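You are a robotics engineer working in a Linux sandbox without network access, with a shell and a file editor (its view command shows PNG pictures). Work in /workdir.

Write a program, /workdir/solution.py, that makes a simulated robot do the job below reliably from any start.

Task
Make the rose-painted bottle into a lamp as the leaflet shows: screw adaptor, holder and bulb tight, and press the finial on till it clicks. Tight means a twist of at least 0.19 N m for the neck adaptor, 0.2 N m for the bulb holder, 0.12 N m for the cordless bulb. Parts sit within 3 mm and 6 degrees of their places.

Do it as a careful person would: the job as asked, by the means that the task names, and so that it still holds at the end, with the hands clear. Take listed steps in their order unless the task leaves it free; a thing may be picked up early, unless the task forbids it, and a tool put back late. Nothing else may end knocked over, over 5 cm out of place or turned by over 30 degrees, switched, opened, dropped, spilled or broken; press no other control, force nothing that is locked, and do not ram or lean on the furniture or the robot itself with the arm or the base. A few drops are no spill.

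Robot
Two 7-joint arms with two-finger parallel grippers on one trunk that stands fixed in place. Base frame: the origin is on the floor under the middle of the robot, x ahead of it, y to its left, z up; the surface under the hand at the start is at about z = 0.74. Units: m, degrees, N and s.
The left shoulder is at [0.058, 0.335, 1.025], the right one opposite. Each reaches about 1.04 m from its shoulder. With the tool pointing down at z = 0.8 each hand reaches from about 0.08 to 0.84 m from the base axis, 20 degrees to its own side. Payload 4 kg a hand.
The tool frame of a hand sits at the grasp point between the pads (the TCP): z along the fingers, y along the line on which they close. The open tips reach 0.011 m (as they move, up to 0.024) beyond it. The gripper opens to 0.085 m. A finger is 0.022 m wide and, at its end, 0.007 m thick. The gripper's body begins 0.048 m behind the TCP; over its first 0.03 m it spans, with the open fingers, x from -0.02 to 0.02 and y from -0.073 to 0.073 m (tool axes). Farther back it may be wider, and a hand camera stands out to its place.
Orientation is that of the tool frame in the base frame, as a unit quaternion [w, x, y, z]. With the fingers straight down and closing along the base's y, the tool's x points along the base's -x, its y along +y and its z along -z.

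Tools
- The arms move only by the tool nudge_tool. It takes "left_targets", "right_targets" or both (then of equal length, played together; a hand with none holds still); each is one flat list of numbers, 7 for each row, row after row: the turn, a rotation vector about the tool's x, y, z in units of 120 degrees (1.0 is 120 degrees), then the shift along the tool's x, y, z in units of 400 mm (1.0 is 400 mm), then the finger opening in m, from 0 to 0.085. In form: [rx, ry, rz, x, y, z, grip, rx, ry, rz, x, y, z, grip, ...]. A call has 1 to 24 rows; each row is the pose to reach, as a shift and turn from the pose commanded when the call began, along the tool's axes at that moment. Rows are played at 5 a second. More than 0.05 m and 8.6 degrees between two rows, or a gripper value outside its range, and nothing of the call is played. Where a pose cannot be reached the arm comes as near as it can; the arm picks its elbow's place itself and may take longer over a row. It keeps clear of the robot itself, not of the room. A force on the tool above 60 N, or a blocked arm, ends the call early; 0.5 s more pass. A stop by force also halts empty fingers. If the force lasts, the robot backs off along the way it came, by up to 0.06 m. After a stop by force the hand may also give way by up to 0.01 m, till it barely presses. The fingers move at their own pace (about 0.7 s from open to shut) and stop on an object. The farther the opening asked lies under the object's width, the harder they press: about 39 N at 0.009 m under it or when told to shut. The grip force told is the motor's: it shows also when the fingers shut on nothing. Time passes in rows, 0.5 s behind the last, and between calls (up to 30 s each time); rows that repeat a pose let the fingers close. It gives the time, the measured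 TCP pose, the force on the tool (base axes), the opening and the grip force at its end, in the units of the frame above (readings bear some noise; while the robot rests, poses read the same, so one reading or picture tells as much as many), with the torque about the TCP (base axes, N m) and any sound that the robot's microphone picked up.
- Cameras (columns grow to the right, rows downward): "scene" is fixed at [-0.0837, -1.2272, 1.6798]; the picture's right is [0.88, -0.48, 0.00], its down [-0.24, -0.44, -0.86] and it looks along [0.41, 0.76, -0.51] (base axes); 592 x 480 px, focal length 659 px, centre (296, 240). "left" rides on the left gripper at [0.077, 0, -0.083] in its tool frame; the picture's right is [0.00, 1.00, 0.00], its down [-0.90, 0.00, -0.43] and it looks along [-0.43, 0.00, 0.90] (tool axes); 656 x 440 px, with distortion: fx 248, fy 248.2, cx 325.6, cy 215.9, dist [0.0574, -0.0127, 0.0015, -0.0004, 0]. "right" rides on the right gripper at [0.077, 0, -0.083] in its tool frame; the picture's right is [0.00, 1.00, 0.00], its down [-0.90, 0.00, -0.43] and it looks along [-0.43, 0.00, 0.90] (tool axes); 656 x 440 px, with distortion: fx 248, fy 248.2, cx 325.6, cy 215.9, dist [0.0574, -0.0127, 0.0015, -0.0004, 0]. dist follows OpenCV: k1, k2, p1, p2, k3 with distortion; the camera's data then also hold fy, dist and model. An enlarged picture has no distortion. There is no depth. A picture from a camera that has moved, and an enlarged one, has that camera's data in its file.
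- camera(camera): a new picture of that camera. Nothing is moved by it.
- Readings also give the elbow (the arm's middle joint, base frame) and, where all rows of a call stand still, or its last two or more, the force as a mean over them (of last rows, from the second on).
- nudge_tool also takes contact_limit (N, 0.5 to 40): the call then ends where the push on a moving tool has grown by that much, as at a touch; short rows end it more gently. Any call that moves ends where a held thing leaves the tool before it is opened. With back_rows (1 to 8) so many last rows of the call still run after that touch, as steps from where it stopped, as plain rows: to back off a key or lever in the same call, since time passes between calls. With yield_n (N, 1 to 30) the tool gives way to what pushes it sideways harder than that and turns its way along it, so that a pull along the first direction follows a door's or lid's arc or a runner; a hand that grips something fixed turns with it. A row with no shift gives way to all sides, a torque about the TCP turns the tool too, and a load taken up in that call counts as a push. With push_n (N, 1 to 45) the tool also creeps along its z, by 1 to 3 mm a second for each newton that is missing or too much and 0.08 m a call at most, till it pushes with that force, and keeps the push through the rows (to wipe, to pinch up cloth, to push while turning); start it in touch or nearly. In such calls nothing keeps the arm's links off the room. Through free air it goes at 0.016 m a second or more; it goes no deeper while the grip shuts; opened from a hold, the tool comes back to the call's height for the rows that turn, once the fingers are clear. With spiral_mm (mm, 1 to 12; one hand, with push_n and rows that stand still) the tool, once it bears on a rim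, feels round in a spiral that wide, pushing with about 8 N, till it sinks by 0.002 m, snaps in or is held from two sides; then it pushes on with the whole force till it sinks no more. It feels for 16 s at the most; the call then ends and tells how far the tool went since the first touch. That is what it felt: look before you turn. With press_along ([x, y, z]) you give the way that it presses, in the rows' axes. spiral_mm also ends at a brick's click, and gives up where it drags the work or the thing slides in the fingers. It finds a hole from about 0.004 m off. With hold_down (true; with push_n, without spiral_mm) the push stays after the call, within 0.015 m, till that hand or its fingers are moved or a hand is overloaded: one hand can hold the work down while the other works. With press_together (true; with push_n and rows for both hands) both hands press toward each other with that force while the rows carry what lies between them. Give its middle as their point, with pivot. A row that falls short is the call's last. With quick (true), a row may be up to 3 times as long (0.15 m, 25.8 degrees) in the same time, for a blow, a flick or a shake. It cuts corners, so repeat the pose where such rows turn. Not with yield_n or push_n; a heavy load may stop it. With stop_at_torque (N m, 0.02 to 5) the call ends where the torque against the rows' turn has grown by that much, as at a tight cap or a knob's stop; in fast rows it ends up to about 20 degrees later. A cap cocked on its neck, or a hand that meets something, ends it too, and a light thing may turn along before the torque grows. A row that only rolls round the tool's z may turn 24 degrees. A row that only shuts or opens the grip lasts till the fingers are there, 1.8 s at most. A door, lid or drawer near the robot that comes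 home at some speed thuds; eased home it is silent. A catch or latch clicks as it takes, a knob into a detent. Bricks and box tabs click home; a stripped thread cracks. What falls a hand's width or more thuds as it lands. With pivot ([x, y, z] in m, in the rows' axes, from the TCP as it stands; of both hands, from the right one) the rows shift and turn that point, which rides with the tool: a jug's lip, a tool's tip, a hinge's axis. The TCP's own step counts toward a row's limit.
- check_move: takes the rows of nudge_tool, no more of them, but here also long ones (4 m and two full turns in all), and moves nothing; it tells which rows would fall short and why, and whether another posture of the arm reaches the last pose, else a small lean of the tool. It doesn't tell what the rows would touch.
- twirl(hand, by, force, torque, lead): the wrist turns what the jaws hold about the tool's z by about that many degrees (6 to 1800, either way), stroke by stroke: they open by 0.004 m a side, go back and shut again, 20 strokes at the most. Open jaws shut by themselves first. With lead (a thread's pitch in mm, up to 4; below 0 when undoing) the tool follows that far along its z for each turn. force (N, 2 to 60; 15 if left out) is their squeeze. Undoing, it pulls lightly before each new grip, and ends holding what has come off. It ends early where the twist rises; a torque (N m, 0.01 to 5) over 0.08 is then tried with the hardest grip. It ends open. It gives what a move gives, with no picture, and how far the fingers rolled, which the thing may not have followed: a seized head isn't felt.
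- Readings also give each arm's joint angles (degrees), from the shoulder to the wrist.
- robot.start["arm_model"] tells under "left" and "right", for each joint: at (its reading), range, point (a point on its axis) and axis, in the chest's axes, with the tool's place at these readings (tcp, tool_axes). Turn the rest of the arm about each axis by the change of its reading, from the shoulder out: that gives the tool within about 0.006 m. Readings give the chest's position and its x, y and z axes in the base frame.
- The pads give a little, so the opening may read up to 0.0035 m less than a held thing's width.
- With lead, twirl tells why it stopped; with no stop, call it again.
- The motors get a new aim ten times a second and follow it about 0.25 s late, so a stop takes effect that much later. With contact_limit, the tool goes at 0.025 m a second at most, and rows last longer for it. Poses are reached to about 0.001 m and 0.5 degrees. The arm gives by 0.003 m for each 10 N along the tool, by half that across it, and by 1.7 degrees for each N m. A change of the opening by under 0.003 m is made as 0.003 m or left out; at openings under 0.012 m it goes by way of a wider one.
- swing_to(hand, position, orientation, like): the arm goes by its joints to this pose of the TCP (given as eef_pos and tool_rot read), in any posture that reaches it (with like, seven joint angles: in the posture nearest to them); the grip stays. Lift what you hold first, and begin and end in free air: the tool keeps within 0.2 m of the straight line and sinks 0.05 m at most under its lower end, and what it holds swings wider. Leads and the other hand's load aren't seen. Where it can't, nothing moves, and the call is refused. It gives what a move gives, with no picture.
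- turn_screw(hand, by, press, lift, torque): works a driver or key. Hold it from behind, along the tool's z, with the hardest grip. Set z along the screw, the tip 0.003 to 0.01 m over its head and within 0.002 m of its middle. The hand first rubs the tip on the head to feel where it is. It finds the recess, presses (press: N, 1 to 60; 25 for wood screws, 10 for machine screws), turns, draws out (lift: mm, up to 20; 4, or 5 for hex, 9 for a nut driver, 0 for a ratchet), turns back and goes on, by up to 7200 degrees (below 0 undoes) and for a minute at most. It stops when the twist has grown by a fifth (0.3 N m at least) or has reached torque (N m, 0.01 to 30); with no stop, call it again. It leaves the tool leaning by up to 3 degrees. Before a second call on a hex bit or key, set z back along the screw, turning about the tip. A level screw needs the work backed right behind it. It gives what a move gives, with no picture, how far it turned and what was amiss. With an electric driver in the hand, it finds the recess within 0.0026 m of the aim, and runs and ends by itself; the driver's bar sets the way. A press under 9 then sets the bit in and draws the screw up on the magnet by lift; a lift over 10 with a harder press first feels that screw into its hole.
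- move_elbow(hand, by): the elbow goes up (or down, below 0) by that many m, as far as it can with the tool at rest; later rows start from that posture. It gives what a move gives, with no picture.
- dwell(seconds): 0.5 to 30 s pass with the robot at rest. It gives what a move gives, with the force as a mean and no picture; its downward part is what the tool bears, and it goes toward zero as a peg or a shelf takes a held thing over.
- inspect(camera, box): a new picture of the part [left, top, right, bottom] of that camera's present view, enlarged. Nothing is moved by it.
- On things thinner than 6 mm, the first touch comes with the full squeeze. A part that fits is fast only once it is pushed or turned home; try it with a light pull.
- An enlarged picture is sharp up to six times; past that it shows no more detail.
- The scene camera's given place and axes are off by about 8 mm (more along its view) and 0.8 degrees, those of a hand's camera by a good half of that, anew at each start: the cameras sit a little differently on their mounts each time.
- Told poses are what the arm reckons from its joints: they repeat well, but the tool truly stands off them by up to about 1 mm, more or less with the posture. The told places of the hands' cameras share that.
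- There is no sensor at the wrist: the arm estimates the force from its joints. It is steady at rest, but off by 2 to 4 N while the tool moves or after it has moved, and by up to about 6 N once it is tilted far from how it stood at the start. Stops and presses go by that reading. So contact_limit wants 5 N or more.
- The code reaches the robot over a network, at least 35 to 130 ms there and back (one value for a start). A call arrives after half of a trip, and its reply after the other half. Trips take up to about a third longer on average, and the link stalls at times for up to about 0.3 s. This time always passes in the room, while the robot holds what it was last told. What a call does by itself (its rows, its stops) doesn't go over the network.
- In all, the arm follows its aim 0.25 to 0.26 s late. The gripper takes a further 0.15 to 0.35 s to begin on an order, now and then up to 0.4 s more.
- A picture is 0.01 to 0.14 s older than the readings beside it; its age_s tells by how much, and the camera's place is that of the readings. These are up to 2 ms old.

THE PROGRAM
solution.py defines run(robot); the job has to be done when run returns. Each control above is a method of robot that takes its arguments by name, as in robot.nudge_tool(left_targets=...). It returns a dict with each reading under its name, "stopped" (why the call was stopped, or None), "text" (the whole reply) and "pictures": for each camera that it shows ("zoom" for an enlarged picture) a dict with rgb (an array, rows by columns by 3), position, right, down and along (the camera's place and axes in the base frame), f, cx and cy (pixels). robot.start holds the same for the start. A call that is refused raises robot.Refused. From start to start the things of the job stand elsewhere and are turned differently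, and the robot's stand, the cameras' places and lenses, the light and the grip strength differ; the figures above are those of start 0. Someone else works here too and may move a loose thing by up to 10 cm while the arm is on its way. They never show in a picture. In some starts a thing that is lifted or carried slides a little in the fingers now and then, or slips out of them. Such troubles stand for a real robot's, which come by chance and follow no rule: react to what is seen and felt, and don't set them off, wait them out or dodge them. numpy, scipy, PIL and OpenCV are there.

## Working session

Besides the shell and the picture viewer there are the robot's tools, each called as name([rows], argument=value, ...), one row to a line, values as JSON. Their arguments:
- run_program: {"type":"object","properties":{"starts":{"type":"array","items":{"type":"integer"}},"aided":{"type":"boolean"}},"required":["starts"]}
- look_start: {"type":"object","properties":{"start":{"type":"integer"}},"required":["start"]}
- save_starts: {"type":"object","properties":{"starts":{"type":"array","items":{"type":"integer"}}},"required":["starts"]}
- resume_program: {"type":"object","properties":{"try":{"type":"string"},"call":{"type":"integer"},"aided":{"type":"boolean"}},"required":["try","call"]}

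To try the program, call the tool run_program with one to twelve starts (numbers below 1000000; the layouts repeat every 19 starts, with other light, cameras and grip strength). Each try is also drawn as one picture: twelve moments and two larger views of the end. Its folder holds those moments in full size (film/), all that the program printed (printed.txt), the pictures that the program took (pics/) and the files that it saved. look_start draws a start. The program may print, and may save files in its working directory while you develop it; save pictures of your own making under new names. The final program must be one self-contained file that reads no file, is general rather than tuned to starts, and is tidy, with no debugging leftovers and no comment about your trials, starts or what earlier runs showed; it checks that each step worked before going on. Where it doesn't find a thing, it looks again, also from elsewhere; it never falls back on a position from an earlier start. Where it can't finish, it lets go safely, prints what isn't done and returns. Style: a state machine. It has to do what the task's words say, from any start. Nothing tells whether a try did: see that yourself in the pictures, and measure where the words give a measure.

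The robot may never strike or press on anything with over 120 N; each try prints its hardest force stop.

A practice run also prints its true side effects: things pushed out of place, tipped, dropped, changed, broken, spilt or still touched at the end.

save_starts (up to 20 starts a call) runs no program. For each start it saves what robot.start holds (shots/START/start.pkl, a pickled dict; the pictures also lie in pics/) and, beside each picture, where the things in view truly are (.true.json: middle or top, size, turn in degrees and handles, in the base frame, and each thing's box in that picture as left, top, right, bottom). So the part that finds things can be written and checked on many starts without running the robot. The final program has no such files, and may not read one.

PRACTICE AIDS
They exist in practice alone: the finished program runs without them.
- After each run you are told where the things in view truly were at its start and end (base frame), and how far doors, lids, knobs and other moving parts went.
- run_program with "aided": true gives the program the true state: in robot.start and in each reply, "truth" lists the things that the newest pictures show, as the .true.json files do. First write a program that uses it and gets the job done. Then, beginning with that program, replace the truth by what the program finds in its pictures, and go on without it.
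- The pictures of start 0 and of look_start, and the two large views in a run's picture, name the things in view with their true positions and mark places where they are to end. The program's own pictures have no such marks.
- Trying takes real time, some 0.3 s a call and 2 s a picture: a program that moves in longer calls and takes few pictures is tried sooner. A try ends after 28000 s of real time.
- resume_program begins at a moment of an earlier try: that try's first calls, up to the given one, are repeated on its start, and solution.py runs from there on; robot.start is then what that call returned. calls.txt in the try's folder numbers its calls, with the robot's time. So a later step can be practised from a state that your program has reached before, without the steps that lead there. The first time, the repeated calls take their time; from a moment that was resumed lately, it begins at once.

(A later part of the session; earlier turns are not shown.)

View /workdir/runs/050_start210/film.png

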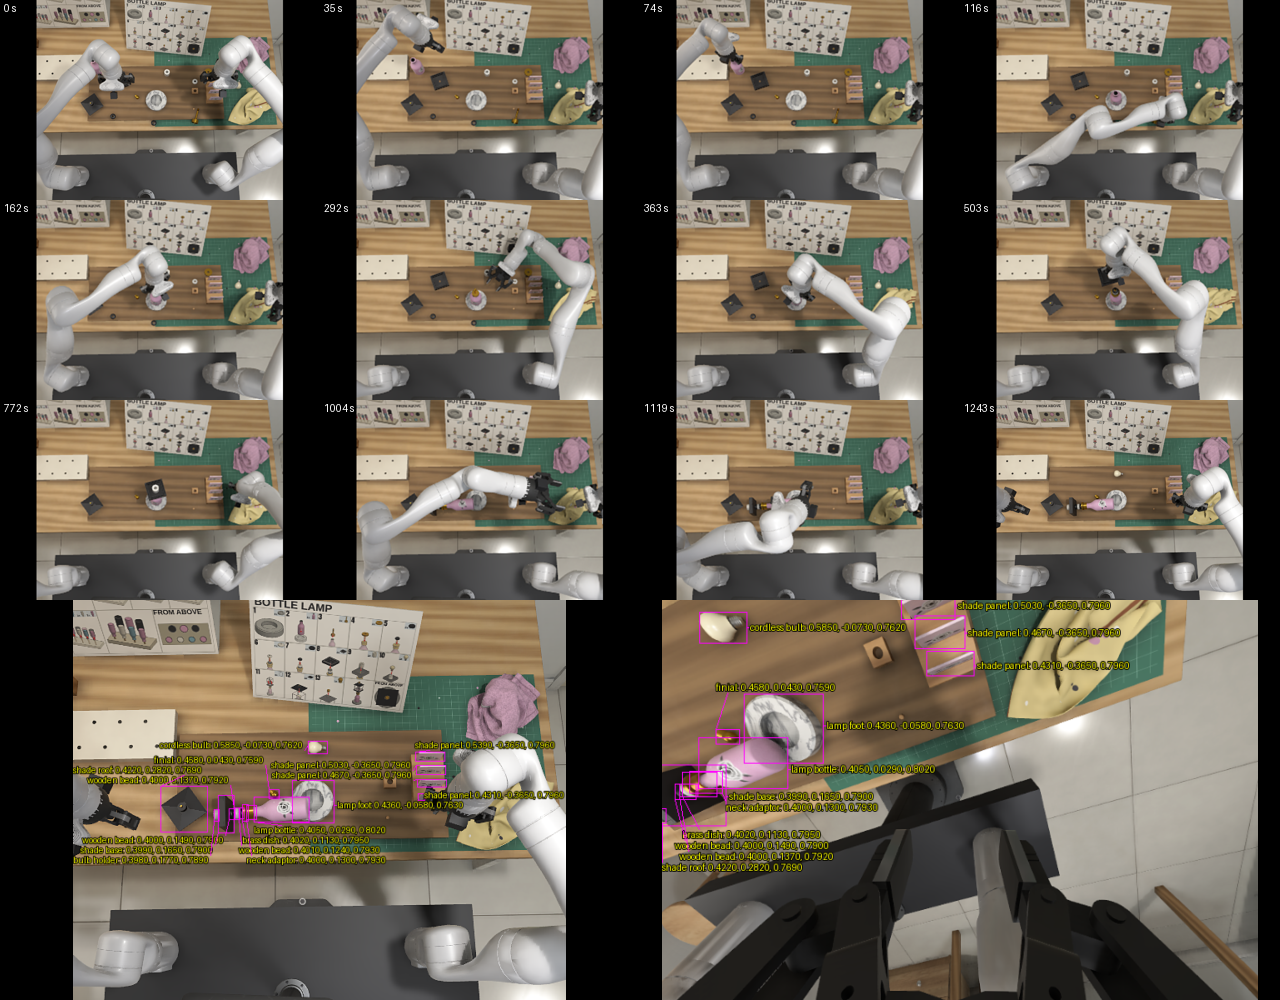

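View /workdir/runs/050_start207/film.png

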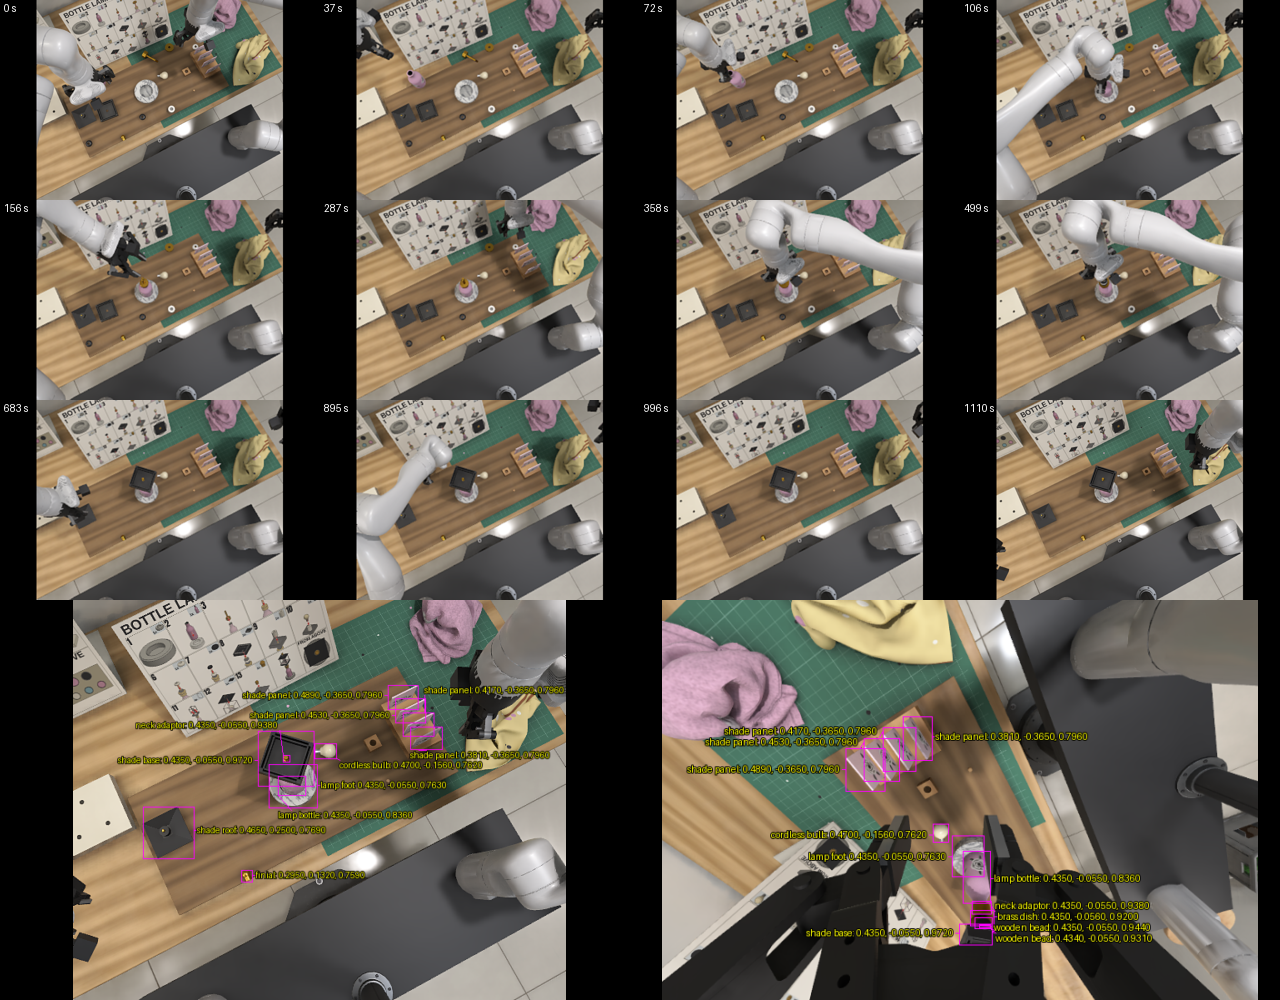

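```bash
cd /workdir && ls runs/050_start210 runs/050_start210/film && ls runs/050_start210/pics | wc -l && head -5 runs/050_start210/calls.txt | cut -c1-250; cat dev/build.py; cat dev/z_dev.py
```

```text
runs/050_start210:
calls.txt
film
film.png
pics
printed.txt
solution.py

runs/050_start210/film:
00_0s.png
01_35s.png
02_74s.png
03_116s.png
04_162s.png
05_292s.png
06_363s.png
07_503s.png
08_772s.png
09_1004s.png
10_1119s.png
11_1243s.png
250
1 5.9 s swing_to
2 9.1 s swing_to
3 10.2 s dwell
4 10.3 s inspect
5 11.4 s dwell
"""build.py [final] [snap=PATH] [x=FILE] [stop=INDEX,STATE] [set=CODE]"""
import sys,glob,base64
a=dict((x.split('=',1)+[''])[:2] for x in sys.argv[1:])
s='\n\n'.join(open(f).read().rstrip('\n')+'\n' for f in sorted(glob.glob('/workdir/src/*.py')))
if 'final' in a: s=''.join(l for l in s.splitlines(True) if not l.rstrip().endswith('# dev'))
else:
    s+=open('/workdir/dev/z_dev.py').read()
    if 'snap' in a:
        f=glob.glob(a['snap']); assert len(f)==1,f
        s+=f"\nSNAP=pickle.loads(zlib.decompress(base64.b64decode({base64.b64encode(open(f[0],'rb').read())!r})))\n"; print(f[0])
    else: s+='\nSNAP=None\n'
    if 'x' in a: s+=open(a['x']).read()
    if 'stop' in a: i,n=a['stop'].split(','); s+=f"\nSTOP_AT=({i},{n!r})\n"
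    if 'set' in a: s+='\n'+a['set']+'\n'
open('/workdir/solution.py','w').write(s); compile(s,'solution.py','exec'); print(len(s.split('\n')),'lines')

# ======== DEV ONLY ========
import pickle, time, base64, zlib, traceback, os
np.set_printoptions(precision=2, suppress=True, linewidth=200)
class Log:
    def __init__(s, robot):
        s.r=robot; s.start=robot.start; s.Refused=robot.Refused; s.n=SNAP['n'] if SNAP else 0; s.t=0; s.truth=[]; s.recent=[]; s.pics=0; s.wait=0
    def __getattr__(s, name):
        def f(**kw):
            t0=time.time(); s.n+=1
            try: r=getattr(s.r,name)(**kw); s.wait+=time.time()-t0
            except s.Refused as e:
                s.n-=1; say('REFUSED',name,e,{k:np.round(v,3).tolist() if isinstance(v,list) else v for k,v in kw.items()},[a.q.tolist() for a in JOB[0].arms]); raise
            s.t=r.get('t',s.t)
            if r.get('truth'): s.truth=r['truth']; s.recent=r['truth'] if name=='inspect' else s.recent
            if name in('inspect','camera'): s.pics+=1
            extra=[l for l in r['text'].split('\n') if l and not l.startswith(('t:','left_','right_','chest','stopped','truth')) and 'joints allow' not in l] if name not in('inspect','camera') else []
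            if r.get('stopped') or extra or VERBOSE:
                h=kw.get('hand') or kw.get('camera') or ('left' if 'left_targets' in kw else 'right')
                say(name,h,'STOP' if r.get('stopped') else '',(r.get('stopped') or '')[:150],extra,r.get(h+'_eef_pos'),'F',r.get(h+'_ft_force'),'M',r.get(h+'_moment'),'o',r.get(h+'_opening'))
            return r
        return f
VERBOSE=False
_print=print
def say(*a):
    with open('log.txt','a') as f: _print(f'[{LOG.n} {LOG.t:.0f}s]',*[round(float(x),2) if isinstance(x,float) else x for x in a],file=f)
def print(*a):
    say('PRINT',*a)
    if len(a)==1: _print(f'[{LOG.n} {LOG.t:.0f}s]',*a,flush=True)
def overlay(view,body,others=()):
    im=(255*(view.rgb/255.)**0.7).astype(np.uint8); pts,n,rim=contour(body,view,others,300)
    for p,r in zip(view.project(pts),rim): cv2.circle(im,(int(round(p[0])),int(round(p[1]))),1,(255,0,0) if r else (0,255,255),-1)
    return im
def save(name,ims): cv2.imwrite(f'o{LOG.n:04d}_{name.replace(" ","_")}.jpg',np.hstack(ims)[...,::-1])
def true_of(kind,p):
    c=[t for t in LOG.truth if kind.name.split()[-1] in t['name'].split()[-1]]
    if not c: return ''
    t=min(c,key=lambda t:norm(p-t['centre'])); return f"true-fit {(t['centre']-p)*1e3} tilt {t['tilt']} yaw {t['yaw']}"
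_match=match; LAST={}
def match(kind,starts,views,slack,tilt,reach,others=(),held=False):
    f=_match(kind,starts,views,slack,tilt,reach,others,held); LAST.update(kind=kind,views=views,others=others,fit=f,start=starts[0],all=LAST.get('all',[])[-3:]+[f]); return f
def wrap(cls,name,after):
    old=getattr(cls,name)
    def new(self,*a,**k):
        before=dict(hold=a[0].hold if a and isinstance(a[0],Arm) else None)
        try: r=old(self,*a,**k)
        except Trouble:
            after(self,None,before,*a); raise
        after(self,r,before,*a); return r
    setattr(cls,name,new)
def after_refit(job,f,b,part,views):
    others=job.world.body([part],part.middle)
    m=apply(f.pose,part.kind.middle); d=(m-part.middle)*1e3
    say(' fit',part.kind.name,len(views),'score',f.score,f.points,'moved',d,'tilt',angle(f.pose[:3,2],UP),'yaw',bearing(f.pose[:3,0]),true_of(part.kind,m))
    save(part.kind.name,[overlay(v,part.kind.at(f.pose),others) for v in views])
    if KEEP or f.score<0.5: pickle.dump(dict(kind=part.kind.name,pose=f.pose,start=part.pose,index=job.world.parts.index(part),poses=[(p.pose,p.mounted) for p in job.world.parts],board=job.world.board,own=[[(type(s).__name__,s.low,s.high,T) for s,T in v.own] for v in views],held=[(a.part.kind.name,a.hold) for a in job.arms if a.part],views=[(v.rgb,v.f,v.centre,v.camera,v.wood) for v in views],truth=LOG.truth),open(f'v{LOG.n:04d}_{job.world.parts.index(part)}.pkl','wb'))
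def after_hold(job,r,b,arm):
    if arm.dropped(): return say(' hold DROPPED',float(arm.opening)*1e3)
    k=LAST['kind']; f=next((f for f in LAST['all'] if f.pose is arm.hold),LAST['fit']); d=(apply(f.pose,k.middle)-apply(b['hold'],k.middle))*1e3
    say(' hold',k.name,len(LAST['views']),'score',f.score,f.points,'moved',d,'turned',rotvec(f.pose[:3,:3]@b['hold'][:3,:3].T),'o',float(arm.opening)*1e3,'middle',apply(f.pose,k.middle)*1e3)
    save('hold_'+k.name,[overlay(v,k.at(f.pose)) for v in LAST['views']])
    if KEEP or f.score<0.6 or norm(d)>1.5 or len(LAST['views'])>1: pickle.dump(dict(kind=k.name,pose=f.pose,start=b['hold'],opening=arm.opening,pinch=arm.grip.point,views=[(v.rgb,v.f,v.centre,v.camera,v.wood) for v in LAST['views']]),open(f'h{LOG.n:04d}.pkl','wb'))
_search=search
def search(kind,views,world,low,high,tilt,count=8):
    t0=time.time(); f=_search(kind,views,world,low,high,tilt,count)
    if world.parts and JOB[0].troubles or f.score<0.65:
        say(' search',kind.name,tilt,'score',float(f.score),None if f.pose is None else (apply(f.pose,kind.middle)*1e3,angle(f.pose[:3,2],UP)),'cpu',time.time()-t0)
        if f.pose is not None and JOB[0].troubles: save(f'search_{kind.name}_{tilt}',[overlay(v,kind.at(f.pose)) for v in views[-3:]])
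    return f
JOB=[None]
KEEP=False
wrap(Job,'refit',after_refit); wrap(Job,'check_hold',after_hold)
_best=best_way
def best_way(arms,part,*a,**k):
    t0=time.time(); w=_best(arms,part,*a,**k)
    if w.arm: T=part.pose@w.tool; say(' way',part.kind.name,w.arm.name,'cost',float(w.cost),'lean',float(angle(T[:3,2],-UP)),'tilt',float(angle(w.tool[:3,2],-UP)*np.sign(w.tool[2,0]+1e-6)),'q',w.q.round(),'cpu',time.time()-t0)
    return w
_cal=calibrate
def calibrate(p,o):
    M,g,s=_cal(p,o); F=inv(MOUNT)@M; say(' calibrate',s,np.radians(rotvec(F[:3,:3]))*1e3,F[:3,3]*1e3); return M,g,s
_route=Arm.route
def route(self,goal,margin=0.025):
    t0=time.time(); r=_route(self,goal,margin)
    if margin<0.024: say(' LOWMARGIN',self.name,margin*1e3)
    if len(r)>2 or time.time()-t0>1: say(' route',self.name,len(r),'cpu',time.time()-t0)
    return r
Arm.route=route
ALL=GRIPS+[s.thread.grip for s in STEPS if s.thread]+[STEADY_GRIP]+PRESS_GRIPS+SHIFT_GRIPS
def snapshot(job,state):
    W=job.world; arm=lambda a:None if a is None else job.arms.index(a)
    plain={k:v for k,v in vars(job).items() if k not in('robot','world','arms','arm','missing') and not callable(v)}
    d=dict(n=LOG.n,sounds=W.sounds,state=state,plain=plain,arm=arm(job.arm),missing=None if job.missing is None else W.parts.index(job.missing),board=W.board,
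        heights=(W.field<0).sum(2).astype(np.uint8),parts=[{k:v for k,v in vars(p).items() if k!='kind'} for p in W.parts],
        arms=[dict(q=a.q,pose=a.pose,opening=a.opening,mount=a.mount,wood=a.wood,bias=a.bias,asked=a.asked,grip=None if a.grip is None else ALL.index(a.grip),hold=a.hold,part=None if a.part is None else W.parts.index(a.part)) for a in job.arms],
        start={**{k:v for k,v in LOG.start.items() if k not in('pictures','truth','text')},'pictures':{h:{**{k:v for k,v in LOG.start['pictures'][h].items()},'rgb':np.zeros((440,656,3),np.uint8)} for h in('left','right')}})
    open(f's{LOG.n:04d}_{job.index}_{state}.snap','wb').write(zlib.compress(pickle.dumps(d)))
def restore(job,d):
    W=job.world
    if 'helper' in d:
        for i,a in enumerate(d['arms']): a['asked']=a['grip']; a['grip']=d['grip']+(d['grip']>10) if a['part'] is not None else None
        for p,v in zip(W.parts,d['parts']):
            if v['pose'] is not None and p.kind in(PANEL,BASE): v['pose']=v['pose']@pose(R=rot(UP,90))
        d['parts'][-1]['mounted']=True; d['missing']=None
    vars(job).update(d['plain']); job.arm=job.arms[d['arm'] or 0]; W.board=d['board']; W.sounds=d.get('sounds',''); job.missing=None if d['missing'] is None else W.parts[d['missing']]
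    solid=np.arange(W.CELLS[2])<d['heights'][...,None]; W.field=(ndimage.distance_transform_edt(~solid)-ndimage.distance_transform_edt(solid))*W.STEP
    for p,v in zip(W.parts,d['parts']): vars(p).update(v)
    for a,v in zip(job.arms,d['arms']): vars(a).update(v); a.part=None if v['part'] is None else W.parts[v['part']]; a.grip=None if v['grip'] is None else ALL[v['grip']]
def report(job):
    T={t['name']+str(t['centre']):t for t in LOG.recent}.values()
    for t in T: say('TRUE',t['name'],t['centre'],t.get('yaw'),t.get('tilt'))
def experiment(job): return 'go on'
STOP_AT=None
def run(robot):
    global LOG
    LOG=Log(robot); t0=time.time()
    if SNAP: LOG.start=SNAP['start']
    job=JOB[0]=Job(LOG); first=SNAP['state'] if SNAP else 'survey'
    if SNAP: restore(job,SNAP); job.arms[0].call('dwell',seconds=0.5)
    def staged(name,old):
        def new():
            if LOG.n and (not SNAP or LOG.n>SNAP['n']+1): snapshot(job,name)
            if STOP_AT==(job.index,name): return None
            say('==',name,job.index,job.part.kind.name if job.index<len(STEPS) else '',f'real {time.time()-t0:.0f} wait {LOG.wait:.0f}',mem())
            try: r=old()
            except ValueError: say(traceback.format_exc()); raise
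            if name=='survey': say('parts',[(p.kind.name,p.middle.round(3).tolist() if p.pose is not None else None) for p in job.world.parts if p.kind is not PANEL])
            return r
        return new
    for name in STATES: setattr(job,name,staged(name,getattr(job,name)))
    if first!='survey': job.survey=getattr(job,first)
    try:
        if experiment(job)=='go on': job.run()
    except Exception: traceback.print_exc(file=__import__('sys').stdout)
    if LOG.start.get('truth') is not None or LOG.truth: report(job)
    print(f'END index {job.index} real {time.time()-t0:.0f} wait {LOG.wait:.0f} pics {LOG.pics}')
STATES=[n for n in('survey','find','pick','place','screw','press','check','recover','finish','centre','find_lamp','set_down','give_up') if hasattr(Job,n)]
```

```bash
cd /workdir && awk '$2>735 && $2<880' runs/050_start210/calls.txt | tr '\n' ';'; echo; ls runs/050_start210/pics | grep png | tr '\n' ' '; echo; ls runs/050_start207/pics | grep png | tr '\n' ' '; echo; awk '$2>620 && $2<760' runs/050_start207/calls.txt | tr '\n' ';'; cat src/c_parts.py
```

```text
397 744.3 s twirl;398 745.6 s nudge_tool;399 746.8 s nudge_tool;400 748.0 s nudge_tool;401 749.6 s nudge_tool;402 750.6 s dwell;403 750.7 s inspect;404 754.2 s swing_to;405 756.7 s swing_to;406 759.0 s swing_to;407 761.4 s swing_to;408 762.4 s nudge_tool;409 766.0 s swing_to;410 769.1 s swing_to;411 772.1 s swing_to;412 773.8 s swing_to;413 774.9 s dwell;414 775.0 s inspect;415 776.2 s nudge_tool;416 777.2 s dwell;417 777.3 s inspect;418 779.0 s nudge_tool;419 779.8 s nudge_tool;420 782.0 s nudge_tool;421 782.8 s nudge_tool;422 784.4 s nudge_tool;423 785.8 s nudge_tool;424 786.9 s dwell;425 787.0 s inspect;426 790.6 s swing_to;427 794.2 s swing_to;428 795.3 s dwell;429 795.4 s inspect;430 797.2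 s swing_to;431 798.2 s dwell;432 798.3 s inspect;433 799.3 s nudge_tool;434 803.8 s swing_to;435 804.9 s dwell;436 805.0 s inspect;437 809.0 s swing_to;438 812.8 s swing_to;439 815.6 s nudge_tool;440 816.7 s dwell;441 816.8 s inspect;442 820.5 s swing_to;443 825.1 s swing_to;444 826.2 s dwell;445 826.3 s inspect;446 833.4 s swing_to;447 837.8 s swing_to;448 838.9 s dwell;449 839.0 s inspect;450 843.7 s swing_to;451 847.5 s swing_to;452 851.8 s swing_to;453 854.2 s swing_to;454 856.8 s swing_to;455 857.9 s dwell;456 858.0 s inspect;457 859.3 s swing_to;458 861.1 s swing_to;459 862.2 s dwell;460 862.3 s inspect;461 863.5 s nudge_tool;462 867.8 s swing_to;463 871.8 s swing_to;464 872.9 s dwell;465 872.9 s inspect;466 877.5 s swing_to;
000_left.png 000_right.png 000_scene.png 005_zoom.png 008_zoom.png 011_zoom.png 015_zoom.png 019_zoom.png 024_zoom.png 026_zoom.png 030_zoom.png 033_zoom.png 037_zoom.png 042_zoom.png 047_zoom.png 056_zoom.png 060_zoom.png 063_zoom.png 067_zoom.png 081_zoom.png 087_zoom.png 091_zoom.png 101_zoom.png 107_zoom.png 110_zoom.png 114_zoom.png 135_zoom.png 139_zoom.png 148_zoom.png 151_zoom.png 166_zoom.png 175_zoom.png 178_zoom.png 187_zoom.png 191_zoom.png 194_zoom.png 197_zoom.png 211_zoom.png 217_zoom.png 221_zoom.png 229_zoom.png 234_zoom.png 238_zoom.png 241_zoom.png 252_zoom.png 256_zoom.png 259_zoom.png 267_zoom.png 271_zoom.png 274_zoom.png 277_zoom.png 291_zoom.png 296_zoom.png 299_zoom.png 307_zoom.png 311_zoom.png 314_zoom.png 317_zoom.png 330_zoom.png 336_zoom.png 339_zoom.png 347_zoom.png 350_zoom.png 355_zoom.png 358_zoom.png 371_zoom.png 377_zoom.png 380_zoom.png 388_zoom.png 392_zoom.png 395_zoom.png 398_zoom.png 416_zoom.png 421_zoom.png 428_zoom.png 431_zoom.png 446_zoom.png 458_zoom.png 461_zoom.png 469_zoom.png 473_zoom.png 476_zoom.png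 480_zoom.png 486_zoom.png 490_zoom.png 494_zoom.png 502_zoom.png 506_zoom.png 511_zoom.png 515_zoom.png 519_zoom.png 522_zoom.png 529_zoom.png 533_zoom.png 537_zoom.png 541_zoom.png 545_zoom.png 552_zoom.png 558_zoom.png 562_zoom.png 567_zoom.png 571_zoom.png 578_zoom.png 584_zoom.png 589_zoom.png 593_zoom.png 598_zoom.png 603_zoom.png 607_zoom.png 611_zoom.png 616_zoom.png 620_zoom.png 625_zoom.png 629_zoom.png 634_zoom.png 639_zoom.png 644_zoom.png 648_zoom.png 653_zoom.png 657_zoom.png 665_zoom.png 671_zoom.png 676_zoom.png 679_zoom.png 684_zoom.png 
000_left.png 000_right.png 000_scene.png 005_zoom.png 007_zoom.png 011_zoom.png 014_zoom.png 018_zoom.png 024_zoom.png 026_zoom.png 030_zoom.png 033_zoom.png 037_zoom.png 043_zoom.png 047_zoom.png 057_zoom.png 061_zoom.png 064_zoom.png 068_zoom.png 084_zoom.png 090_zoom.png 093_zoom.png 102_zoom.png 107_zoom.png 110_zoom.png 114_zoom.png 132_zoom.png 136_zoom.png 144_zoom.png 147_zoom.png 162_zoom.png 170_zoom.png 173_zoom.png 181_zoom.png 186_zoom.png 189_zoom.png 192_zoom.png 206_zoom.png 211_zoom.png 215_zoom.png 223_zoom.png 226_zoom.png 229_zoom.png 233_zoom.png 236_zoom.png 240_zoom.png 245_zoom.png 247_zoom.png 259_zoom.png 266_zoom.png 269_zoom.png 277_zoom.png 281_zoom.png 284_zoom.png 287_zoom.png 301_zoom.png 306_zoom.png 309_zoom.png 317_zoom.png 322_zoom.png 325_zoom.png 328_zoom.png 341_zoom.png 347_zoom.png 350_zoom.png 358_zoom.png 362_zoom.png 365_zoom.png 369_zoom.png 382_zoom.png 388_zoom.png 391_zoom.png 398_zoom.png 404_zoom.png 407_zoom.png 411_zoom.png 414_zoom.png 417_zoom.png 420_zoom.png 423_zoom.png 427_zoom.png 431_zoom.png 434_zoom.png 437_zoom.png 442_zoom.png 446_zoom.png 450_zoom.png 454_zoom.png 457_zoom.png 460_zoom.png 463_zoom.png 466_zoom.png 469_zoom.png 474_zoom.png 477_zoom.png 480_zoom.png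 483_zoom.png 489_zoom.png 492_zoom.png 496_zoom.png 499_zoom.png 502_zoom.png 505_zoom.png 508_zoom.png 511_zoom.png 514_zoom.png 519_zoom.png 522_zoom.png 525_zoom.png 528_zoom.png 534_zoom.png 537_zoom.png 540_zoom.png 543_zoom.png 547_zoom.png 550_zoom.png 553_zoom.png 556_zoom.png 559_zoom.png 563_zoom.png 566_zoom.png 569_zoom.png 572_zoom.png 577_zoom.png 580_zoom.png 583_zoom.png 586_zoom.png 589_zoom.png 592_zoom.png 595_zoom.png 601_zoom.png 604_zoom.png 607_zoom.png 610_zoom.png 613_zoom.png 616_zoom.png 619_zoom.png 622_zoom.png 625_zoom.png 629_zoom.png 633_zoom.png 636_zoom.png 639_zoom.png 643_zoom.png 646_zoom.png 649_zoom.png 652_zoom.png 655_zoom.png 658_zoom.png 661_zoom.png 666_zoom.png 669_zoom.png 672_zoom.png 675_zoom.png 681_zoom.png 684_zoom.png 687_zoom.png 690_zoom.png 693_zoom.png 697_zoom.png 700_zoom.png 703_zoom.png 706_zoom.png 710_zoom.png 713_zoom.png 716_zoom.png 719_zoom.png 723_zoom.png 726_zoom.png 
393 623.8 s swing_to;394 624.9 s dwell;395 625.1 s inspect;396 631.5 s nudge_tool;397 632.3 s nudge_tool;398 636.8 s swing_to;399 638.0 s dwell;400 638.1 s inspect;401 639.4 s nudge_tool;402 640.4 s nudge_tool;403 641.6 s dwell;404 641.7 s inspect;405 644.0 s swing_to;406 645.7 s swing_to;407 646.8 s dwell;408 647.0 s inspect;409 648.6 s nudge_tool;410 649.8 s dwell;411 649.9 s inspect;412 652.4 s nudge_tool;413 653.5 s dwell;414 653.6 s inspect;415 660.4 s swing_to;416 661.5 s dwell;417 661.6 s inspect;418 664.1 s nudge_tool;419 665.2 s dwell;420 665.4 s inspect;421 668.6 s nudge_tool;422 669.8 s dwell;423 669.9 s inspect;424 673.7 s swing_to;425 674.9 s dwell;426 675.0 s inspect;427 679.8 s nudge_tool;428 683.4 s swing_to;429 684.5 s dwell;430 684.7 s inspect;431 687.1 s nudge_tool;432 688.3 s dwell;433 688.4 s inspect;434 690.9 s nudge_tool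;435 692.0 s dwell;436 692.2 s inspect;437 695.3 s swing_to;438 696.4 s dwell;439 696.5 s inspect;440 702.9 s nudge_tool;441 704.5 s nudge_tool;442 708.7 s swing_to;443 712.7 s swing_to;444 713.8 s dwell;445 714.0 s inspect;446 715.3 s swing_to;447 716.5 s dwell;448 716.6 s inspect;449 722.3 s swing_to;450 723.5 s dwell;451 723.6 s inspect;452 728.0 s swing_to;453 729.1 s dwell;454 729.2 s inspect;455 731.7 s nudge_tool;456 732.8 s dwell;457 733.0 s inspect;458 738.4 s nudge_tool;459 739.6 s dwell;460 739.7 s inspect;461 744.1 s swing_to;462 745.2 s dwell;463 745.4 s inspect;464 747.5 s nudge_tool;465 748.6 s dwell;466 748.8 s inspect;467 752.1 s swing_to;468 753.3 s dwell;469 753.4 s inspect;470 758.9 s nudge_tool;# ---------------------------------------------------------------- the kit and the hand

def circle(radius, z):
    points = [radius * heading(a) + z * UP for a in range(0, 361, 15)]
    return Wire(list(zip(points, points[1:])))


class Kind:
    """A kind of part: its solids (z is up in the lamp, 0 its underside), colour and symmetry."""

    def __init__(self, name, colour, solids, sides=0):
        self.name, self.colour, self.sides = name, colour, sides
        self.body = placed(solids, np.eye(4))
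        self.solids = [s for s in solids if isinstance(s, Box)]
        self.height = max(s.high[2] for s in self.solids)
        self.radius = max(s.high[1] for s in self.solids)
        self.middle = UP * self.height / 2
        self.skin = np.concatenate([s.skin for s in self.solids])

    def at(self, T):
        return moved(self.body, T)

    def balls(self, T):
        """Small balls (x, y, z, radius) over the surface of the part at a pose."""
        points = self.skin[np.unique((self.skin / 0.014).round(), axis=0, return_index=True)[1]]
        return np.c_[apply(T, points), np.full(len(points), 4.5 * MM)]


BEAD = [(5.5, 0), (8.5, 0), (12.3, 1.5), (14.25, 4), (14.5, 6.5), (14.25, 9), (12.3, 11.5), (8.5, 13), (5.5, 13)]
FOOT = Kind('foot', 'stone', [Lathe([(0, 0), (55, 0), (55, 24), (51, 28), (31.7, 28), (29.7, 26), (29.7, 12), (0, 12)], 64)])
BOTTLE = Kind('bottle', 'pink', [Lathe([
    (0, 0), (26.5, 0), (29, 2.7), (29, 84), (27.7, 92), (23.9, 100), (19.2, 108), (15.4, 116), (13, 124), (13.2, 143),
    (13.7, 145), (13.7, 149), (12.7, 150), (10.4, 150), (10.4, 6), (0, 6)])])
ADAPTOR = Kind('neck adaptor', 'brass', [Lathe([
    (0, 14), (14.2, 14), (14.2, 0.7), (14.9, 0), (17.5, 0), (17.5, 16.3), (16.6, 17.2), (4.9, 17.2), (4.9, 78.2), (4, 80), (0, 80)])])
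DISH = Kind('dish', 'brass', [Lathe([(5.5, 0), (9, 0), (21, 1.5), (21, 8.5), (5.5, 8.5)])])
BLACK_BEAD = Kind('black bead', 'black', [Lathe(BEAD)])
WHITE_BEAD = Kind('white bead', 'white', [Lathe(BEAD)])
BASE = Kind('shade base', 'black', [
    Lathe([(0, 0), (40.85, 0), (40.85, 17.5), (38, 17.5), (38, 3.5), (34.3, 3.5), (34.3, 16.5), (31.45, 16.5), (31.45, 3.5), (0, 3.5)], 4),
    *(Box((32.9 * x, 32.9 * y, 16), (40.85 * x, 40.85 * y, 17.7)) for x in (1, -1) for y in (1, -1)), circle(5.55, 3.6)], 4)
HOLDER = Kind('bulb holder', 'white', [Lathe([
    (0, 10), (5.2, 10), (5.2, 0), (12.9, 0), (14.9, 1.7), (14.9, 34), (7.4, 34), (7.4, 22), (0, 22)])])
BULB = Kind('bulb', 'white', [Lathe([
    (0, 0), (4, 0), (6.6, 2.5), (6.6, 15), (8.3, 15), (10.4, 20.5), (15.6, 28), (17.5, 35.3), (15.7, 42.5), (10.3, 48.6), (0, 50)])])
PANEL = Kind('panel', 'pink', [Sheet((-1.5, -32, 0), (1.5, 32, 88))], 2)
ROOF = Kind('roof', 'black', [Lathe([(0, 0), (29, 0), (33.5, 7), (44, 7), (44, 10), (12, 19.2), (0, 19.2)], 4),
                              Lathe([(0, 19), (11, 19), (11, 33), (2.9, 33), (2.9, 40.2), (2.1, 41), (0, 41)])], 4)
FINIAL = Kind('finial', 'brass', [Lathe([
    (0, 8), (3, 8), (3, 0), (7.9, 0), (7.9, 9), (9.8, 13.2), (10, 18), (7, 23), (2.5, 24.9), (0, 25.2)])])

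TABLE, BOARD_TOP = 0.740, 0.749
# The board, seen from its middle with x away from the robot: plate, panel rack, bulb stand and peg.
BOARD = [Box((-150, -357, -9), (150, 357, 0)), Box((-70, -352, 0), (70, -268, 29)),
         Box((-15, -225, 0), (15, -195, 18)), Box((-97, -208, 0), (-87, -198, 9))]
RACK = np.array([pose((x * MM, -0.310, 0.003)) for x in (-54, -18, 18, 54)])
RACK_MIDDLE = RACK[:, :3, 3].mean(0) + PANEL.middle

MOUNT = pose((0.0768, 0, -0.0824), Rotation.from_matrix([[0, -0.903, -0.4296], [1, 0, 0], [0, -0.4296, 0.903]]).as_matrix())
WIDE = 0.085


def tip(opening):
    """How far the fingertips reach beyond the TCP."""
    return np.sqrt(0.0575 ** 2 - (0.037 - (WIDE - opening) / 2) ** 2) - 0.033


def hand_edges(opening):
    """The edges of pads and palm that the hand's own camera sees."""
    t, h, found = tip(opening) / MM, opening / 2 / MM, []
    for side in (1, -1):
        found.append(np.array([
            [(-11, h, t - 35), (-11, h, t - 7)], [(-5, h, t), (5, h, t)], [(-10, h, t - 37.2), (9, h, t - 37.2)],
            [(10.9, h + 1.4, t - 35), (10.9, h + 1.4, t - 6)], [(10.9, h + 6.5, t - 35), (10.9, h + 6.5, t - 6)],
            [(11, h + 2, t - 37.5), (11, h + 6, t - 37.5)], [(10.3, h + 1.5, t - 2.6), (10.3, h + 6, t - 2.6)],
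            [(10, 8.9, -48.4), (10, 14.3, -48.4)], [(10, 2, -50), (10, 6.9, -48.65)], [(10, 15.35, -49), (10, 15.35, -52.4)],
        ]) * (1, side, 1))
    return placed([Wire(np.concatenate(found))], np.eye(4))


def hand_solids(opening):
    """Boxes that cover the hand as its own camera sees it."""
    t, h = tip(opening) / MM, opening / 2 / MM
    fingers = [Box((-11.6, side * (h - 0.5), t - 40), (11.6, side * (h + 14.5), t + 0.6)) for side in (1, -1)]
    knuckles = [Box((-21, side * (0.72 * h + 2), -75), (21, side * 80, t - 37)) for side in (1, -1)]
    return placed(fingers + knuckles + [Box((-21, -80, -75), (21, 80, -48))], np.eye(4))


def hand_balls(opening):
    """Balls (x, y, z, radius) that fill hand and wrist; the first PAD_BALLS are the pads."""
    t, h, balls = tip(opening) / MM, opening / 2 / MM, []
    balls += [(x, side * (h + 3.5), t - z, 3.5) for side in (1, -1) for x in (-7.5, 0, 7.5) for z in (3.5, 11, 21, 32)]
    balls += [(x, side * (h + y), t - 0.5, 0.5) for side in (1, -1) for x in (-10.5, 10.5) for y in (0.5, 6.5)]
    for side in (1, -1):
        balls += [(x, side * (h + 9), t - z, 5) for x in (-3.5, 3.5) for z in (11, 21, 31)]
        balls += [(x, side * (h + 9), t - 46, 10) for x in (-11, 11)] + [(0, side * (h + 21), t - 51, 14)]
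        balls += [(x, side * (h / 2 + 12), t / 2 - 64, 13) for x in (-9, 9)]
        balls += [(0, side * (h / 2 + 38), -58, 15), (0, side * 55, -78, 18), (0, side * 8, -58, 9.6), (0, side * 22, -92, 30)]
        balls += [(52, side * 24, -155, 28)]
    balls += [(0, 0, -100, 40), (83, 0, -97, 23), (58, 0, -115, 20), (-42, 0, -92, 20), (-42, 0, -115, 20)]
    balls += [(0, 0, -z, 52) for z in (150, 195, 240, 280)]
    return np.array(balls) * MM


PAD_BALLS = 32
```

```bash
cd /workdir && cat src/g_world.py src/i_plan.py src/f_chain.py
```

```text
# ---------------------------------------------------------------- what is known of the table

class Part:
    """One part of the kit: its pose (None while unknown or in a hand), whether it has its place in the lamp,
    and where to look for it first."""

    def __init__(self, kind):
        self.kind, self.pose, self.mounted, self.hint = kind, None, False, None

    @property
    def middle(self):
        return apply(self.pose, self.kind.middle)


class World:
    """The board, the parts, and the heights of all other things on the table, which are called clutter."""
    CORNER, CELLS, STEP, TALLEST = np.array([0.0, -0.9, TABLE]), (120, 180, 45), 0.01, 0.27
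    TRUNK = placed([Box((-400, -120, 0), (70, 120, 2000))], np.eye(4))

    def __init__(self, kinds):
        self.parts, self.board, self.field, self.sounds = [Part(kind) for kind in kinds], None, -1, ''
        self.map_clutter([])

    def body(self, without=(), near=None):
        """The solids of board and parts, or of those parts that are near a point."""
        found = [] if self.board is None else placed(BOARD, self.board)
        for part in self.parts:
            if part.pose is not None and part not in without and (near is None or norm(part.middle - near) < 0.17):
                found += part.kind.at(part.pose)
        return found

    def ground(self, points):
        on_board = (np.abs(apply(inv(self.board), points)[..., :2]) < BOARD[0].high[:2]).all(-1)
        return np.where(on_board, BOARD_TOP, TABLE)

    def room(self, points, without=()):
        """Distance of points from the table and all known things."""
        return np.minimum(clearance(self.body(without) + self.TRUNK, points), points[..., 2] - TABLE)

    def clutter(self, points):
        """Distance of points from the clutter, below 0 inside it."""
        cells = np.moveaxis((points - self.CORNER) / self.STEP, -1, 0)
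        return ndimage.map_coordinates(self.field, cells, order=1, mode='nearest')

    def map_clutter(self, views):
        """What has not been seen through, down to the bare table or a known part, is clutter, and so is all behind it."""
        points = self.CORNER + np.moveaxis(np.indices(self.CELLS), 0, -1) * self.STEP
        front = 0.2 if self.board is None else self.board[0, 3] + BOARD[0].low[0]
        solid = (self.field < 0) & (points[..., 0] > front) & (points[..., 2] < TABLE + self.TALLEST)
        for view in views:
            known = view.cover([apply(part.pose, part.kind.skin) for part in self.parts if part.pose is not None])
            bare = cv2.morphologyEx((view.tones['table'] > 127).astype(np.float32), cv2.MORPH_OPEN, np.ones((7, 7)))
            bare = cv2.morphologyEx(np.maximum(bare, cv2.dilate(known, np.ones((9, 9)))), cv2.MORPH_CLOSE, np.ones((37, 37)))
            pixels, seen = view.sees(points[solid])
            solid[solid] = seen * sample(bare, pixels) < 0.5
        solid = np.logical_and.accumulate(solid, 2)
        solid = np.logical_or.accumulate(ndimage.binary_opening(solid, np.ones((3, 3, 1))), 0)
        self.field = (ndimage.distance_transform_edt(~solid) - ndimage.distance_transform_edt(solid)) * self.STEP

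    def free_spots(self, near, count=3):
        """Places on the board with the most room round them, not far from a point."""
        spots = apply(self.board, grid((0.1, 0.28, 0), 0.02))
        room = np.minimum(clearance(self.body()[1:], spots + 0.015 * UP, 0.2), self.clutter(spots))
        return spots[np.argsort(0.08 * norm(flat(spots - near)) - np.minimum(room, 0.09) - 0.1 * room)[:count]]

    def settle(self):
        """Sets the lamp back on the board, so that errors of height do not add up."""
        foot = self.parts[-1]
        if foot.mounted:
            self.relocate(foot, pose(flat(foot.middle) + BOARD_TOP * UP))

    def relocate(self, part, T):
        """Takes over a measured pose. The lamp moves as a whole and stays upright."""
        if not part.mounted:
            part.pose = T if part.kind.sides else levelled(T)
            return
        spin = bearing((T @ inv(part.pose))[:3, 0]) if part.kind.sides else 0
        change = shifted(turned(np.eye(4), rot(UP, spin), part.middle), apply(T, part.kind.middle) - part.middle)
        for other in self.parts:
            if other.mounted:
                other.pose = change @ other.pose
# ---------------------------------------------------------------- grasps

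ROUND, SQUARE, TWO_WAYS = range(0, 360, 15), range(0, 360, 90), (0, 180)
ANY_TILT = range(-165, 181, 15)
STAND_OFF, LIFT, HOVER = 0.04, 0.06, 0.012


class Grip:
    """Ways to pinch a part at a point (mm): the width there, the opening to come with, how far the fingertips may go past
    the point, and the tool's tilts and yaws in the part's frame. A tilt above 0 puts the camera on top."""

    def __init__(self, kind, point, width, opening, bites, tilts=ANY_TILT, yaws=ROUND, stand_off=STAND_OFF):
        self.kind, self.point, self.width, self.opening = kind, np.array(point) * MM, width * MM, opening * MM
        self.bites, self.tilts, self.yaws, self.stand_off = bites, tilts, yaws, stand_off

    def choices(self):
        """Tool poses in the part's frame (yaws, choices, 4, 4), and the cost and the tilt of each choice."""
        tools, costs, tilts = [], [], []
        for tilt, bite, aside in itertools.product(self.tilts, self.bites, (0, -4, 4)):
            R = rot(Y, tilt) @ DOWN
            tool = pose(self.point - R @ (aside * MM, 0, tip(self.width) - bite * MM), R)
            balls = np.concatenate([hand_balls(self.opening), hand_balls(self.width)[PAD_BALLS:]])
            path = pose(R=rot(UP, self.yaws[0])) @ np.array([tool @ along(-back) for back in (0, 0.015, 0.03)])
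            if (clearance(self.kind.body, apply(path, balls[:, :3])) - balls[:, 3]).min() > 1.5 * MM:
                tools.append(tool)
                costs.append(1.5 * (1 - bite / max(self.bites)) ** 2 + 0.1 * abs(aside))
                tilts.append(tilt)
        return np.array([pose(R=rot(UP, yaw)) @ np.array(tools) for yaw in self.yaws]), np.array(costs), np.array(tilts)


GRIPS = [
    Grip(BOTTLE, (0, 0, 142), 26.5, 50, (18,), range(-30, 46, 15)),
    Grip(BOTTLE, (0, 0, 62), 58, 85, (12, 17, 22), (45, 60, 75, 90, 105, -60, -75, -90)),
    Grip(ADAPTOR, (0, 0, 8.5), 35, 49, (5, 8, 11)),
    Grip(DISH, (0, 0, 5.5), 42, 54, (2, 3, 4.3)),
    Grip(BLACK_BEAD, (0, 0, 6.5), 29, 41, (2.5, 4, 5.3)),
    Grip(WHITE_BEAD, (0, 0, 6.5), 29, 41, (2.5, 4, 5.3)),
    Grip(BASE, (0, 36.25, 13), 9.5, 22, (3, 5, 7.5), yaws=SQUARE),
    Grip(BASE, (0, -36.25, 13), 9.5, 22, (3, 5, 7.5), yaws=SQUARE),
    Grip(HOLDER, (0, 0, 26), 30, 42, (4, 7, 10)),
    Grip(BULB, (0, 0, 35.3), 35, 48, (5, 8, 11)),
    Grip(PANEL, (0, 0, 79), 3, 17, (8, 12), yaws=(90, 270)),
    Grip(PANEL, (0, 0, 60), 64, 78, (0.7,), (90,), yaws=TWO_WAYS),
    Grip(ROOF, (0, 0, 28), 22, 36, (3, 5, 7.5)),
    Grip(FINIAL, (0, 0, 16), 20, 32, (2.5, 4, 6, 8)),
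]


def hand_cost(world, tools, grip, without=()):
    """The cost of coming to each tool pose with the open hand and closing it there: 0 with ample room, infinite with none."""
    wide, shut = hand_balls(grip.opening), hand_balls(grip.width)[:PAD_BALLS]
    balls = np.concatenate([shut, wide] + [wide[PAD_BALLS - 8:] - (0, 0, back, 0) for back in (0.02, 0.04)])
    behind = np.maximum(tip(grip.width) - np.r_[shut[:, 2], wide[:, 2], np.tile(wide[PAD_BALLS - 8:, 2], 2)], 0)
    cost = np.full(len(tools), np.inf)
    able = (world.room(apply(tools, shut[:, :3]), without) - shut[:, 3]).min(-1, initial=1) > 0.6 * MM
    centres = apply(tools[able], balls[:, :3])
    tight = (world.room(centres, without) - balls[:, 3] - 0.02 * behind).min(-1, initial=1)
    ample = ((world.room(centres + 5 * MM * UP, without) - balls[:, 3]) / (5 * MM + 0.1 * behind)).min(-1, initial=1)
    clutter = (world.clutter(centres) - balls[:, 3]).min(-1, initial=1)
    cost[able] = np.where(tight > 0.5 * MM, 4 * (1 - ample) ** 2 + 40 * np.maximum(0.01 - clutter, 0), np.inf)
    return cost


def place_costs(arm, grip, tools, rise, shy=False, haste=0.0, without=()):
    """For tool poses at which a part sits in its place: the posture at the given height over it, and the cost."""
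    cost = hand_cost(arm.world, tools, grip, without) + 0.3 * (angle(tools[:, :3, 2], -UP) / 45) ** 2 + 1.5 * np.maximum(-tools[:, 2, 0], 0)
    q, able = np.zeros((len(tools), 7)), np.isfinite(cost)
    if able.any():
        paths = np.stack([shifted(tools[able], (rise + 0.01) * UP), tools[able], tools[able] @ along(-STAND_OFF)], 1)
        q[able], effort = arm.postures(paths, shy, haste)
        cost[able] += effort
        if shy:
            balls = hand_balls(grip.opening)
            room = (clearance(arm.other.body(), apply(paths, balls[:, :3]), 0.13) - balls[:, 3]).min((-1, -2))
            cost[able] += np.where(room > 0.02, 4 * ramp(-room, -0.06, -0.02), np.inf)
    return q, cost


Way = collections.namedtuple('Way', 'cost arm grip tool q')


def best_way(arms, part, seats, rise, haste=0.3, avoid=()):
    """The best arm and grasp (tool pose in the part's frame) to take a part and bring it to one of its seats."""
    world, best = arms[0].world, Way(np.inf, *[None] * 4)
    gap = world.room(apply(part.pose, part.kind.skin), [part]).min()
    rested = shifted(part.pose, -np.clip(gap, -3 * MM, 3 * MM) * UP * (gap > -0.015))
    for grip in (grip for grip in GRIPS if grip.kind is part.kind):
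        tools, costs, tilts = grip.choices
        picks = rested @ tools
        lean = angle(picks[..., :3, 2], -UP)
        cost = np.where(lean < 62, costs + 0.6 * (lean / 45) ** 2, np.inf)
        for failed in avoid:
            cost += 2 * (angle(picks[..., :3, 0], failed[:3, 0]) < 25)
        able = np.isfinite(cost)
        cost[able] += hand_cost(world, picks[able], grip, [part])
        able = np.isfinite(cost).any(0)
        some = seats[::1 + len(seats) // 8, None] @ tools[0, able]
        cost[:, able] += 0.5 * hand_cost(world, some.reshape(-1, 4, 4), grip, [part]).reshape(some.shape[:2]).min(0)
        groups = [np.flatnonzero(tilts == tilt) for tilt in set(tilts)]
        short = [(yaw, group[cost[yaw, group].argmin()]) for yaw in range(len(tools)) for group in groups]
        short = sorted((k for k in short if np.isfinite(cost[k])), key=lambda k: cost[k])[:120]
        for arm in arms if short else ():
            at = np.array([picks[k] for k in short])
            q, effort = arm.postures(np.stack([at @ along(-STAND_OFF), at, shifted(at, LIFT * UP)], 1), False, haste)
            placing = {}
            for n in np.argsort(effort + [cost[k] for k in short]):
                k = short[n]
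                if effort[n] + cost[k] < best.cost:
                    if k[1] not in placing:
                        placing[k[1]] = place_costs(arm, grip, seats @ tools[0, k[1]], rise)[1].min()
                    if effort[n] + cost[k] + placing[k[1]] < best.cost:
                        best = Way(effort[n] + cost[k] + placing[k[1]], arm, grip, tools[k], q[n])
    return best


def vantages(arm, base, like, points, others):
    """Two tool poses near the base pose that show the points well and from different sides, the nearer one last."""
    shifts = grid((0.06, 0.06, 0.03), 0.03) + 0.03 * UP
    tools, balls = shifted(base, shifts), arm.balls()

    def room(poses):
        return arm.room(apply(poses, balls[:, :3]), balls[:, 3]).min(-1)

    least = min(room(base) - MM, 0.015)
    local = apply(np.linalg.inv(tools), points)
    sight = apply(inv(arm.mount), local)
    seen = (np.abs(sight[..., :2]) < sight[..., 2:] * (1.0, 0.75)).all(-1)
    seen &= ~hidden(arm.own(), local.reshape(-1, 3), arm.mount[:3, 3]).reshape(seen.shape)
    eyes = (tools @ arm.mount)[:, :3, 3]
    worth = np.array([(mask & ~hidden(others, points, eye)).mean() for mask, eye in zip(seen, eyes)])
    able = arm.reaches(tools, like) & (np.minimum(room(tools), room(shifted(base, shifts / 2))) > least) | (norm(shifts) == 0)
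    worth = worth / max(worth.max(), 0.1) + arm.random.uniform(0, 0.05, len(worth))
    last = np.where(able, worth - 4 * norm(shifts), -9).argmax()
    able &= room(shifted(base, (shifts + shifts[last]) / 2)) > least
    parallax = angle(eyes - points.mean(0), eyes[last] - points.mean(0))
    first = np.where(able, worth * (0.4 + 0.6 * ramp(parallax, 0, 25)) - 1.5 * norm(shifts), -9).argmax()
    return tools[[first, last]]
# ---------------------------------------------------------------- kinematics

LINK_RADIUS = 0.055


class Chain:
    """Kinematics of one arm. Stretched upright, its joints turn about z, y, z, y, z, y, z."""
    AXES = (2, 1, 2, 1, 2, 1, 2)

    def __init__(self, model, chest):
        R, t, points, signs = np.eye(3), np.zeros(3), [], []
        for at, p, a, k in zip(model['at'], model['point'], model['axis'], self.AXES):
            points.append(R @ p + t)
            signs.append(np.sign((R @ a)[k]))
            Q = rot(a, -at)
            R, t = R @ Q, R @ (p - Q @ p) + t
        self.points = np.array(points + [R @ model['tcp'] + t]) + chest
        self.signs = np.array(signs)
        self.tool = R @ np.array(model['tool_axes']).T
        self.low, self.high = np.array(model['range']).T
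        self.shoulder = np.array([*self.points[0, :2], self.points[1, 2]])
        self.upper, self.fore, self.hand = np.diff(self.points[[1, 3, 5, 7], 2])
        self.column = self.shoulder - np.outer(np.linspace(0, 0.25, 5), UP)

    def forward(self, q):
        """For joint angles (..., 7; degrees): the tool's pose, and points along upper arm and forearm."""
        a = np.radians(q) * self.signs
        R, P = np.eye(3), [np.broadcast_to(self.points[0], a.shape[:-1] + (3,))]
        for i, k in enumerate(self.AXES):
            R = R @ turns(k, a[..., i])
            P.append(P[-1] + R @ (self.points[i + 1] - self.points[i]))
        T = shifted(np.eye(4), P[7])
        T[..., :3, :3] = R @ self.tool
        return T, np.stack([P[i] + share * (P[i + 2] - P[i]) for i in (1, 3) for share in (0.2, 0.4, 0.6, 0.8, 1)], -2)

    def _solve(self, wrist, R, swivel, flip):
        reach = wrist - self.shoulder
        bend = np.arccos(np.clip((norm(reach) ** 2 - self.upper ** 2 - self.fore ** 2) / (2 * self.upper * self.fore), -1, 1))
        lift = np.arctan2(self.fore * np.sin(bend), self.upper + self.fore * np.cos(bend))[..., None]
        ahead = unit(reach)
        side = unit(np.cross(UP, ahead))
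        out = np.cos(swivel)[..., None] * np.cross(ahead, side) + np.sin(swivel)[..., None] * side
        y, z = np.cross(out, ahead), np.cos(lift) * ahead + np.sin(lift) * out
        upper = np.stack([np.cross(y, z), y, z], -1)
        rest = np.swapaxes(upper @ turns(1, bend), -1, -2) @ R @ self.tool.T

        def euler(M, s):
            return [np.arctan2(s * M[..., 1, 2], s * M[..., 0, 2]), s * np.arccos(np.clip(M[..., 2, 2], -1, 1)),
                    np.arctan2(s * M[..., 2, 1], -s * M[..., 2, 0])]
        return np.degrees(np.stack(euler(upper, 1) + [bend] + euler(rest, flip), -1)) * self.signs

    def inverse(self, T, swivel, flip):
        """Joint angles for tool poses, the elbow's swivel (radians from straight up) and the wrist's side (1 or -1), and the
        room to the nearest joint limit (degrees; below 0 there is no solution). All arguments broadcast."""
        p, R = T[..., :3, 3], T[..., :3, :3]
        shape = np.broadcast_shapes(p.shape[:-1], np.shape(swivel), np.shape(flip))
        wrist = np.broadcast_to(p - self.hand * R[..., 2], shape + (3,))
        for _ in range(3):
            q = self._solve(wrist, R, np.broadcast_to(swivel, shape), flip)
            miss = p - self.forward(q)[0][..., :3, 3]
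            wrist = wrist + miss
        return q, np.where(norm(miss) < 0.003, np.minimum(q - self.low, self.high - q).min(-1), -1.0)

    def manner(self, q):
        """The elbow's swivel and the wrist's side in a posture."""
        a = np.radians(q) * self.signs
        upper = turns(2, a[0]) @ turns(1, a[1]) @ turns(2, a[2])
        ahead = unit(self.upper * upper[:, 2] + self.fore * (upper @ turns(1, a[3]))[:, 2])
        side = unit(np.cross(UP, ahead))
        return np.arctan2(upper[:, 2] @ side, upper[:, 2] @ np.cross(ahead, side)), np.copysign(1, a[5])
```

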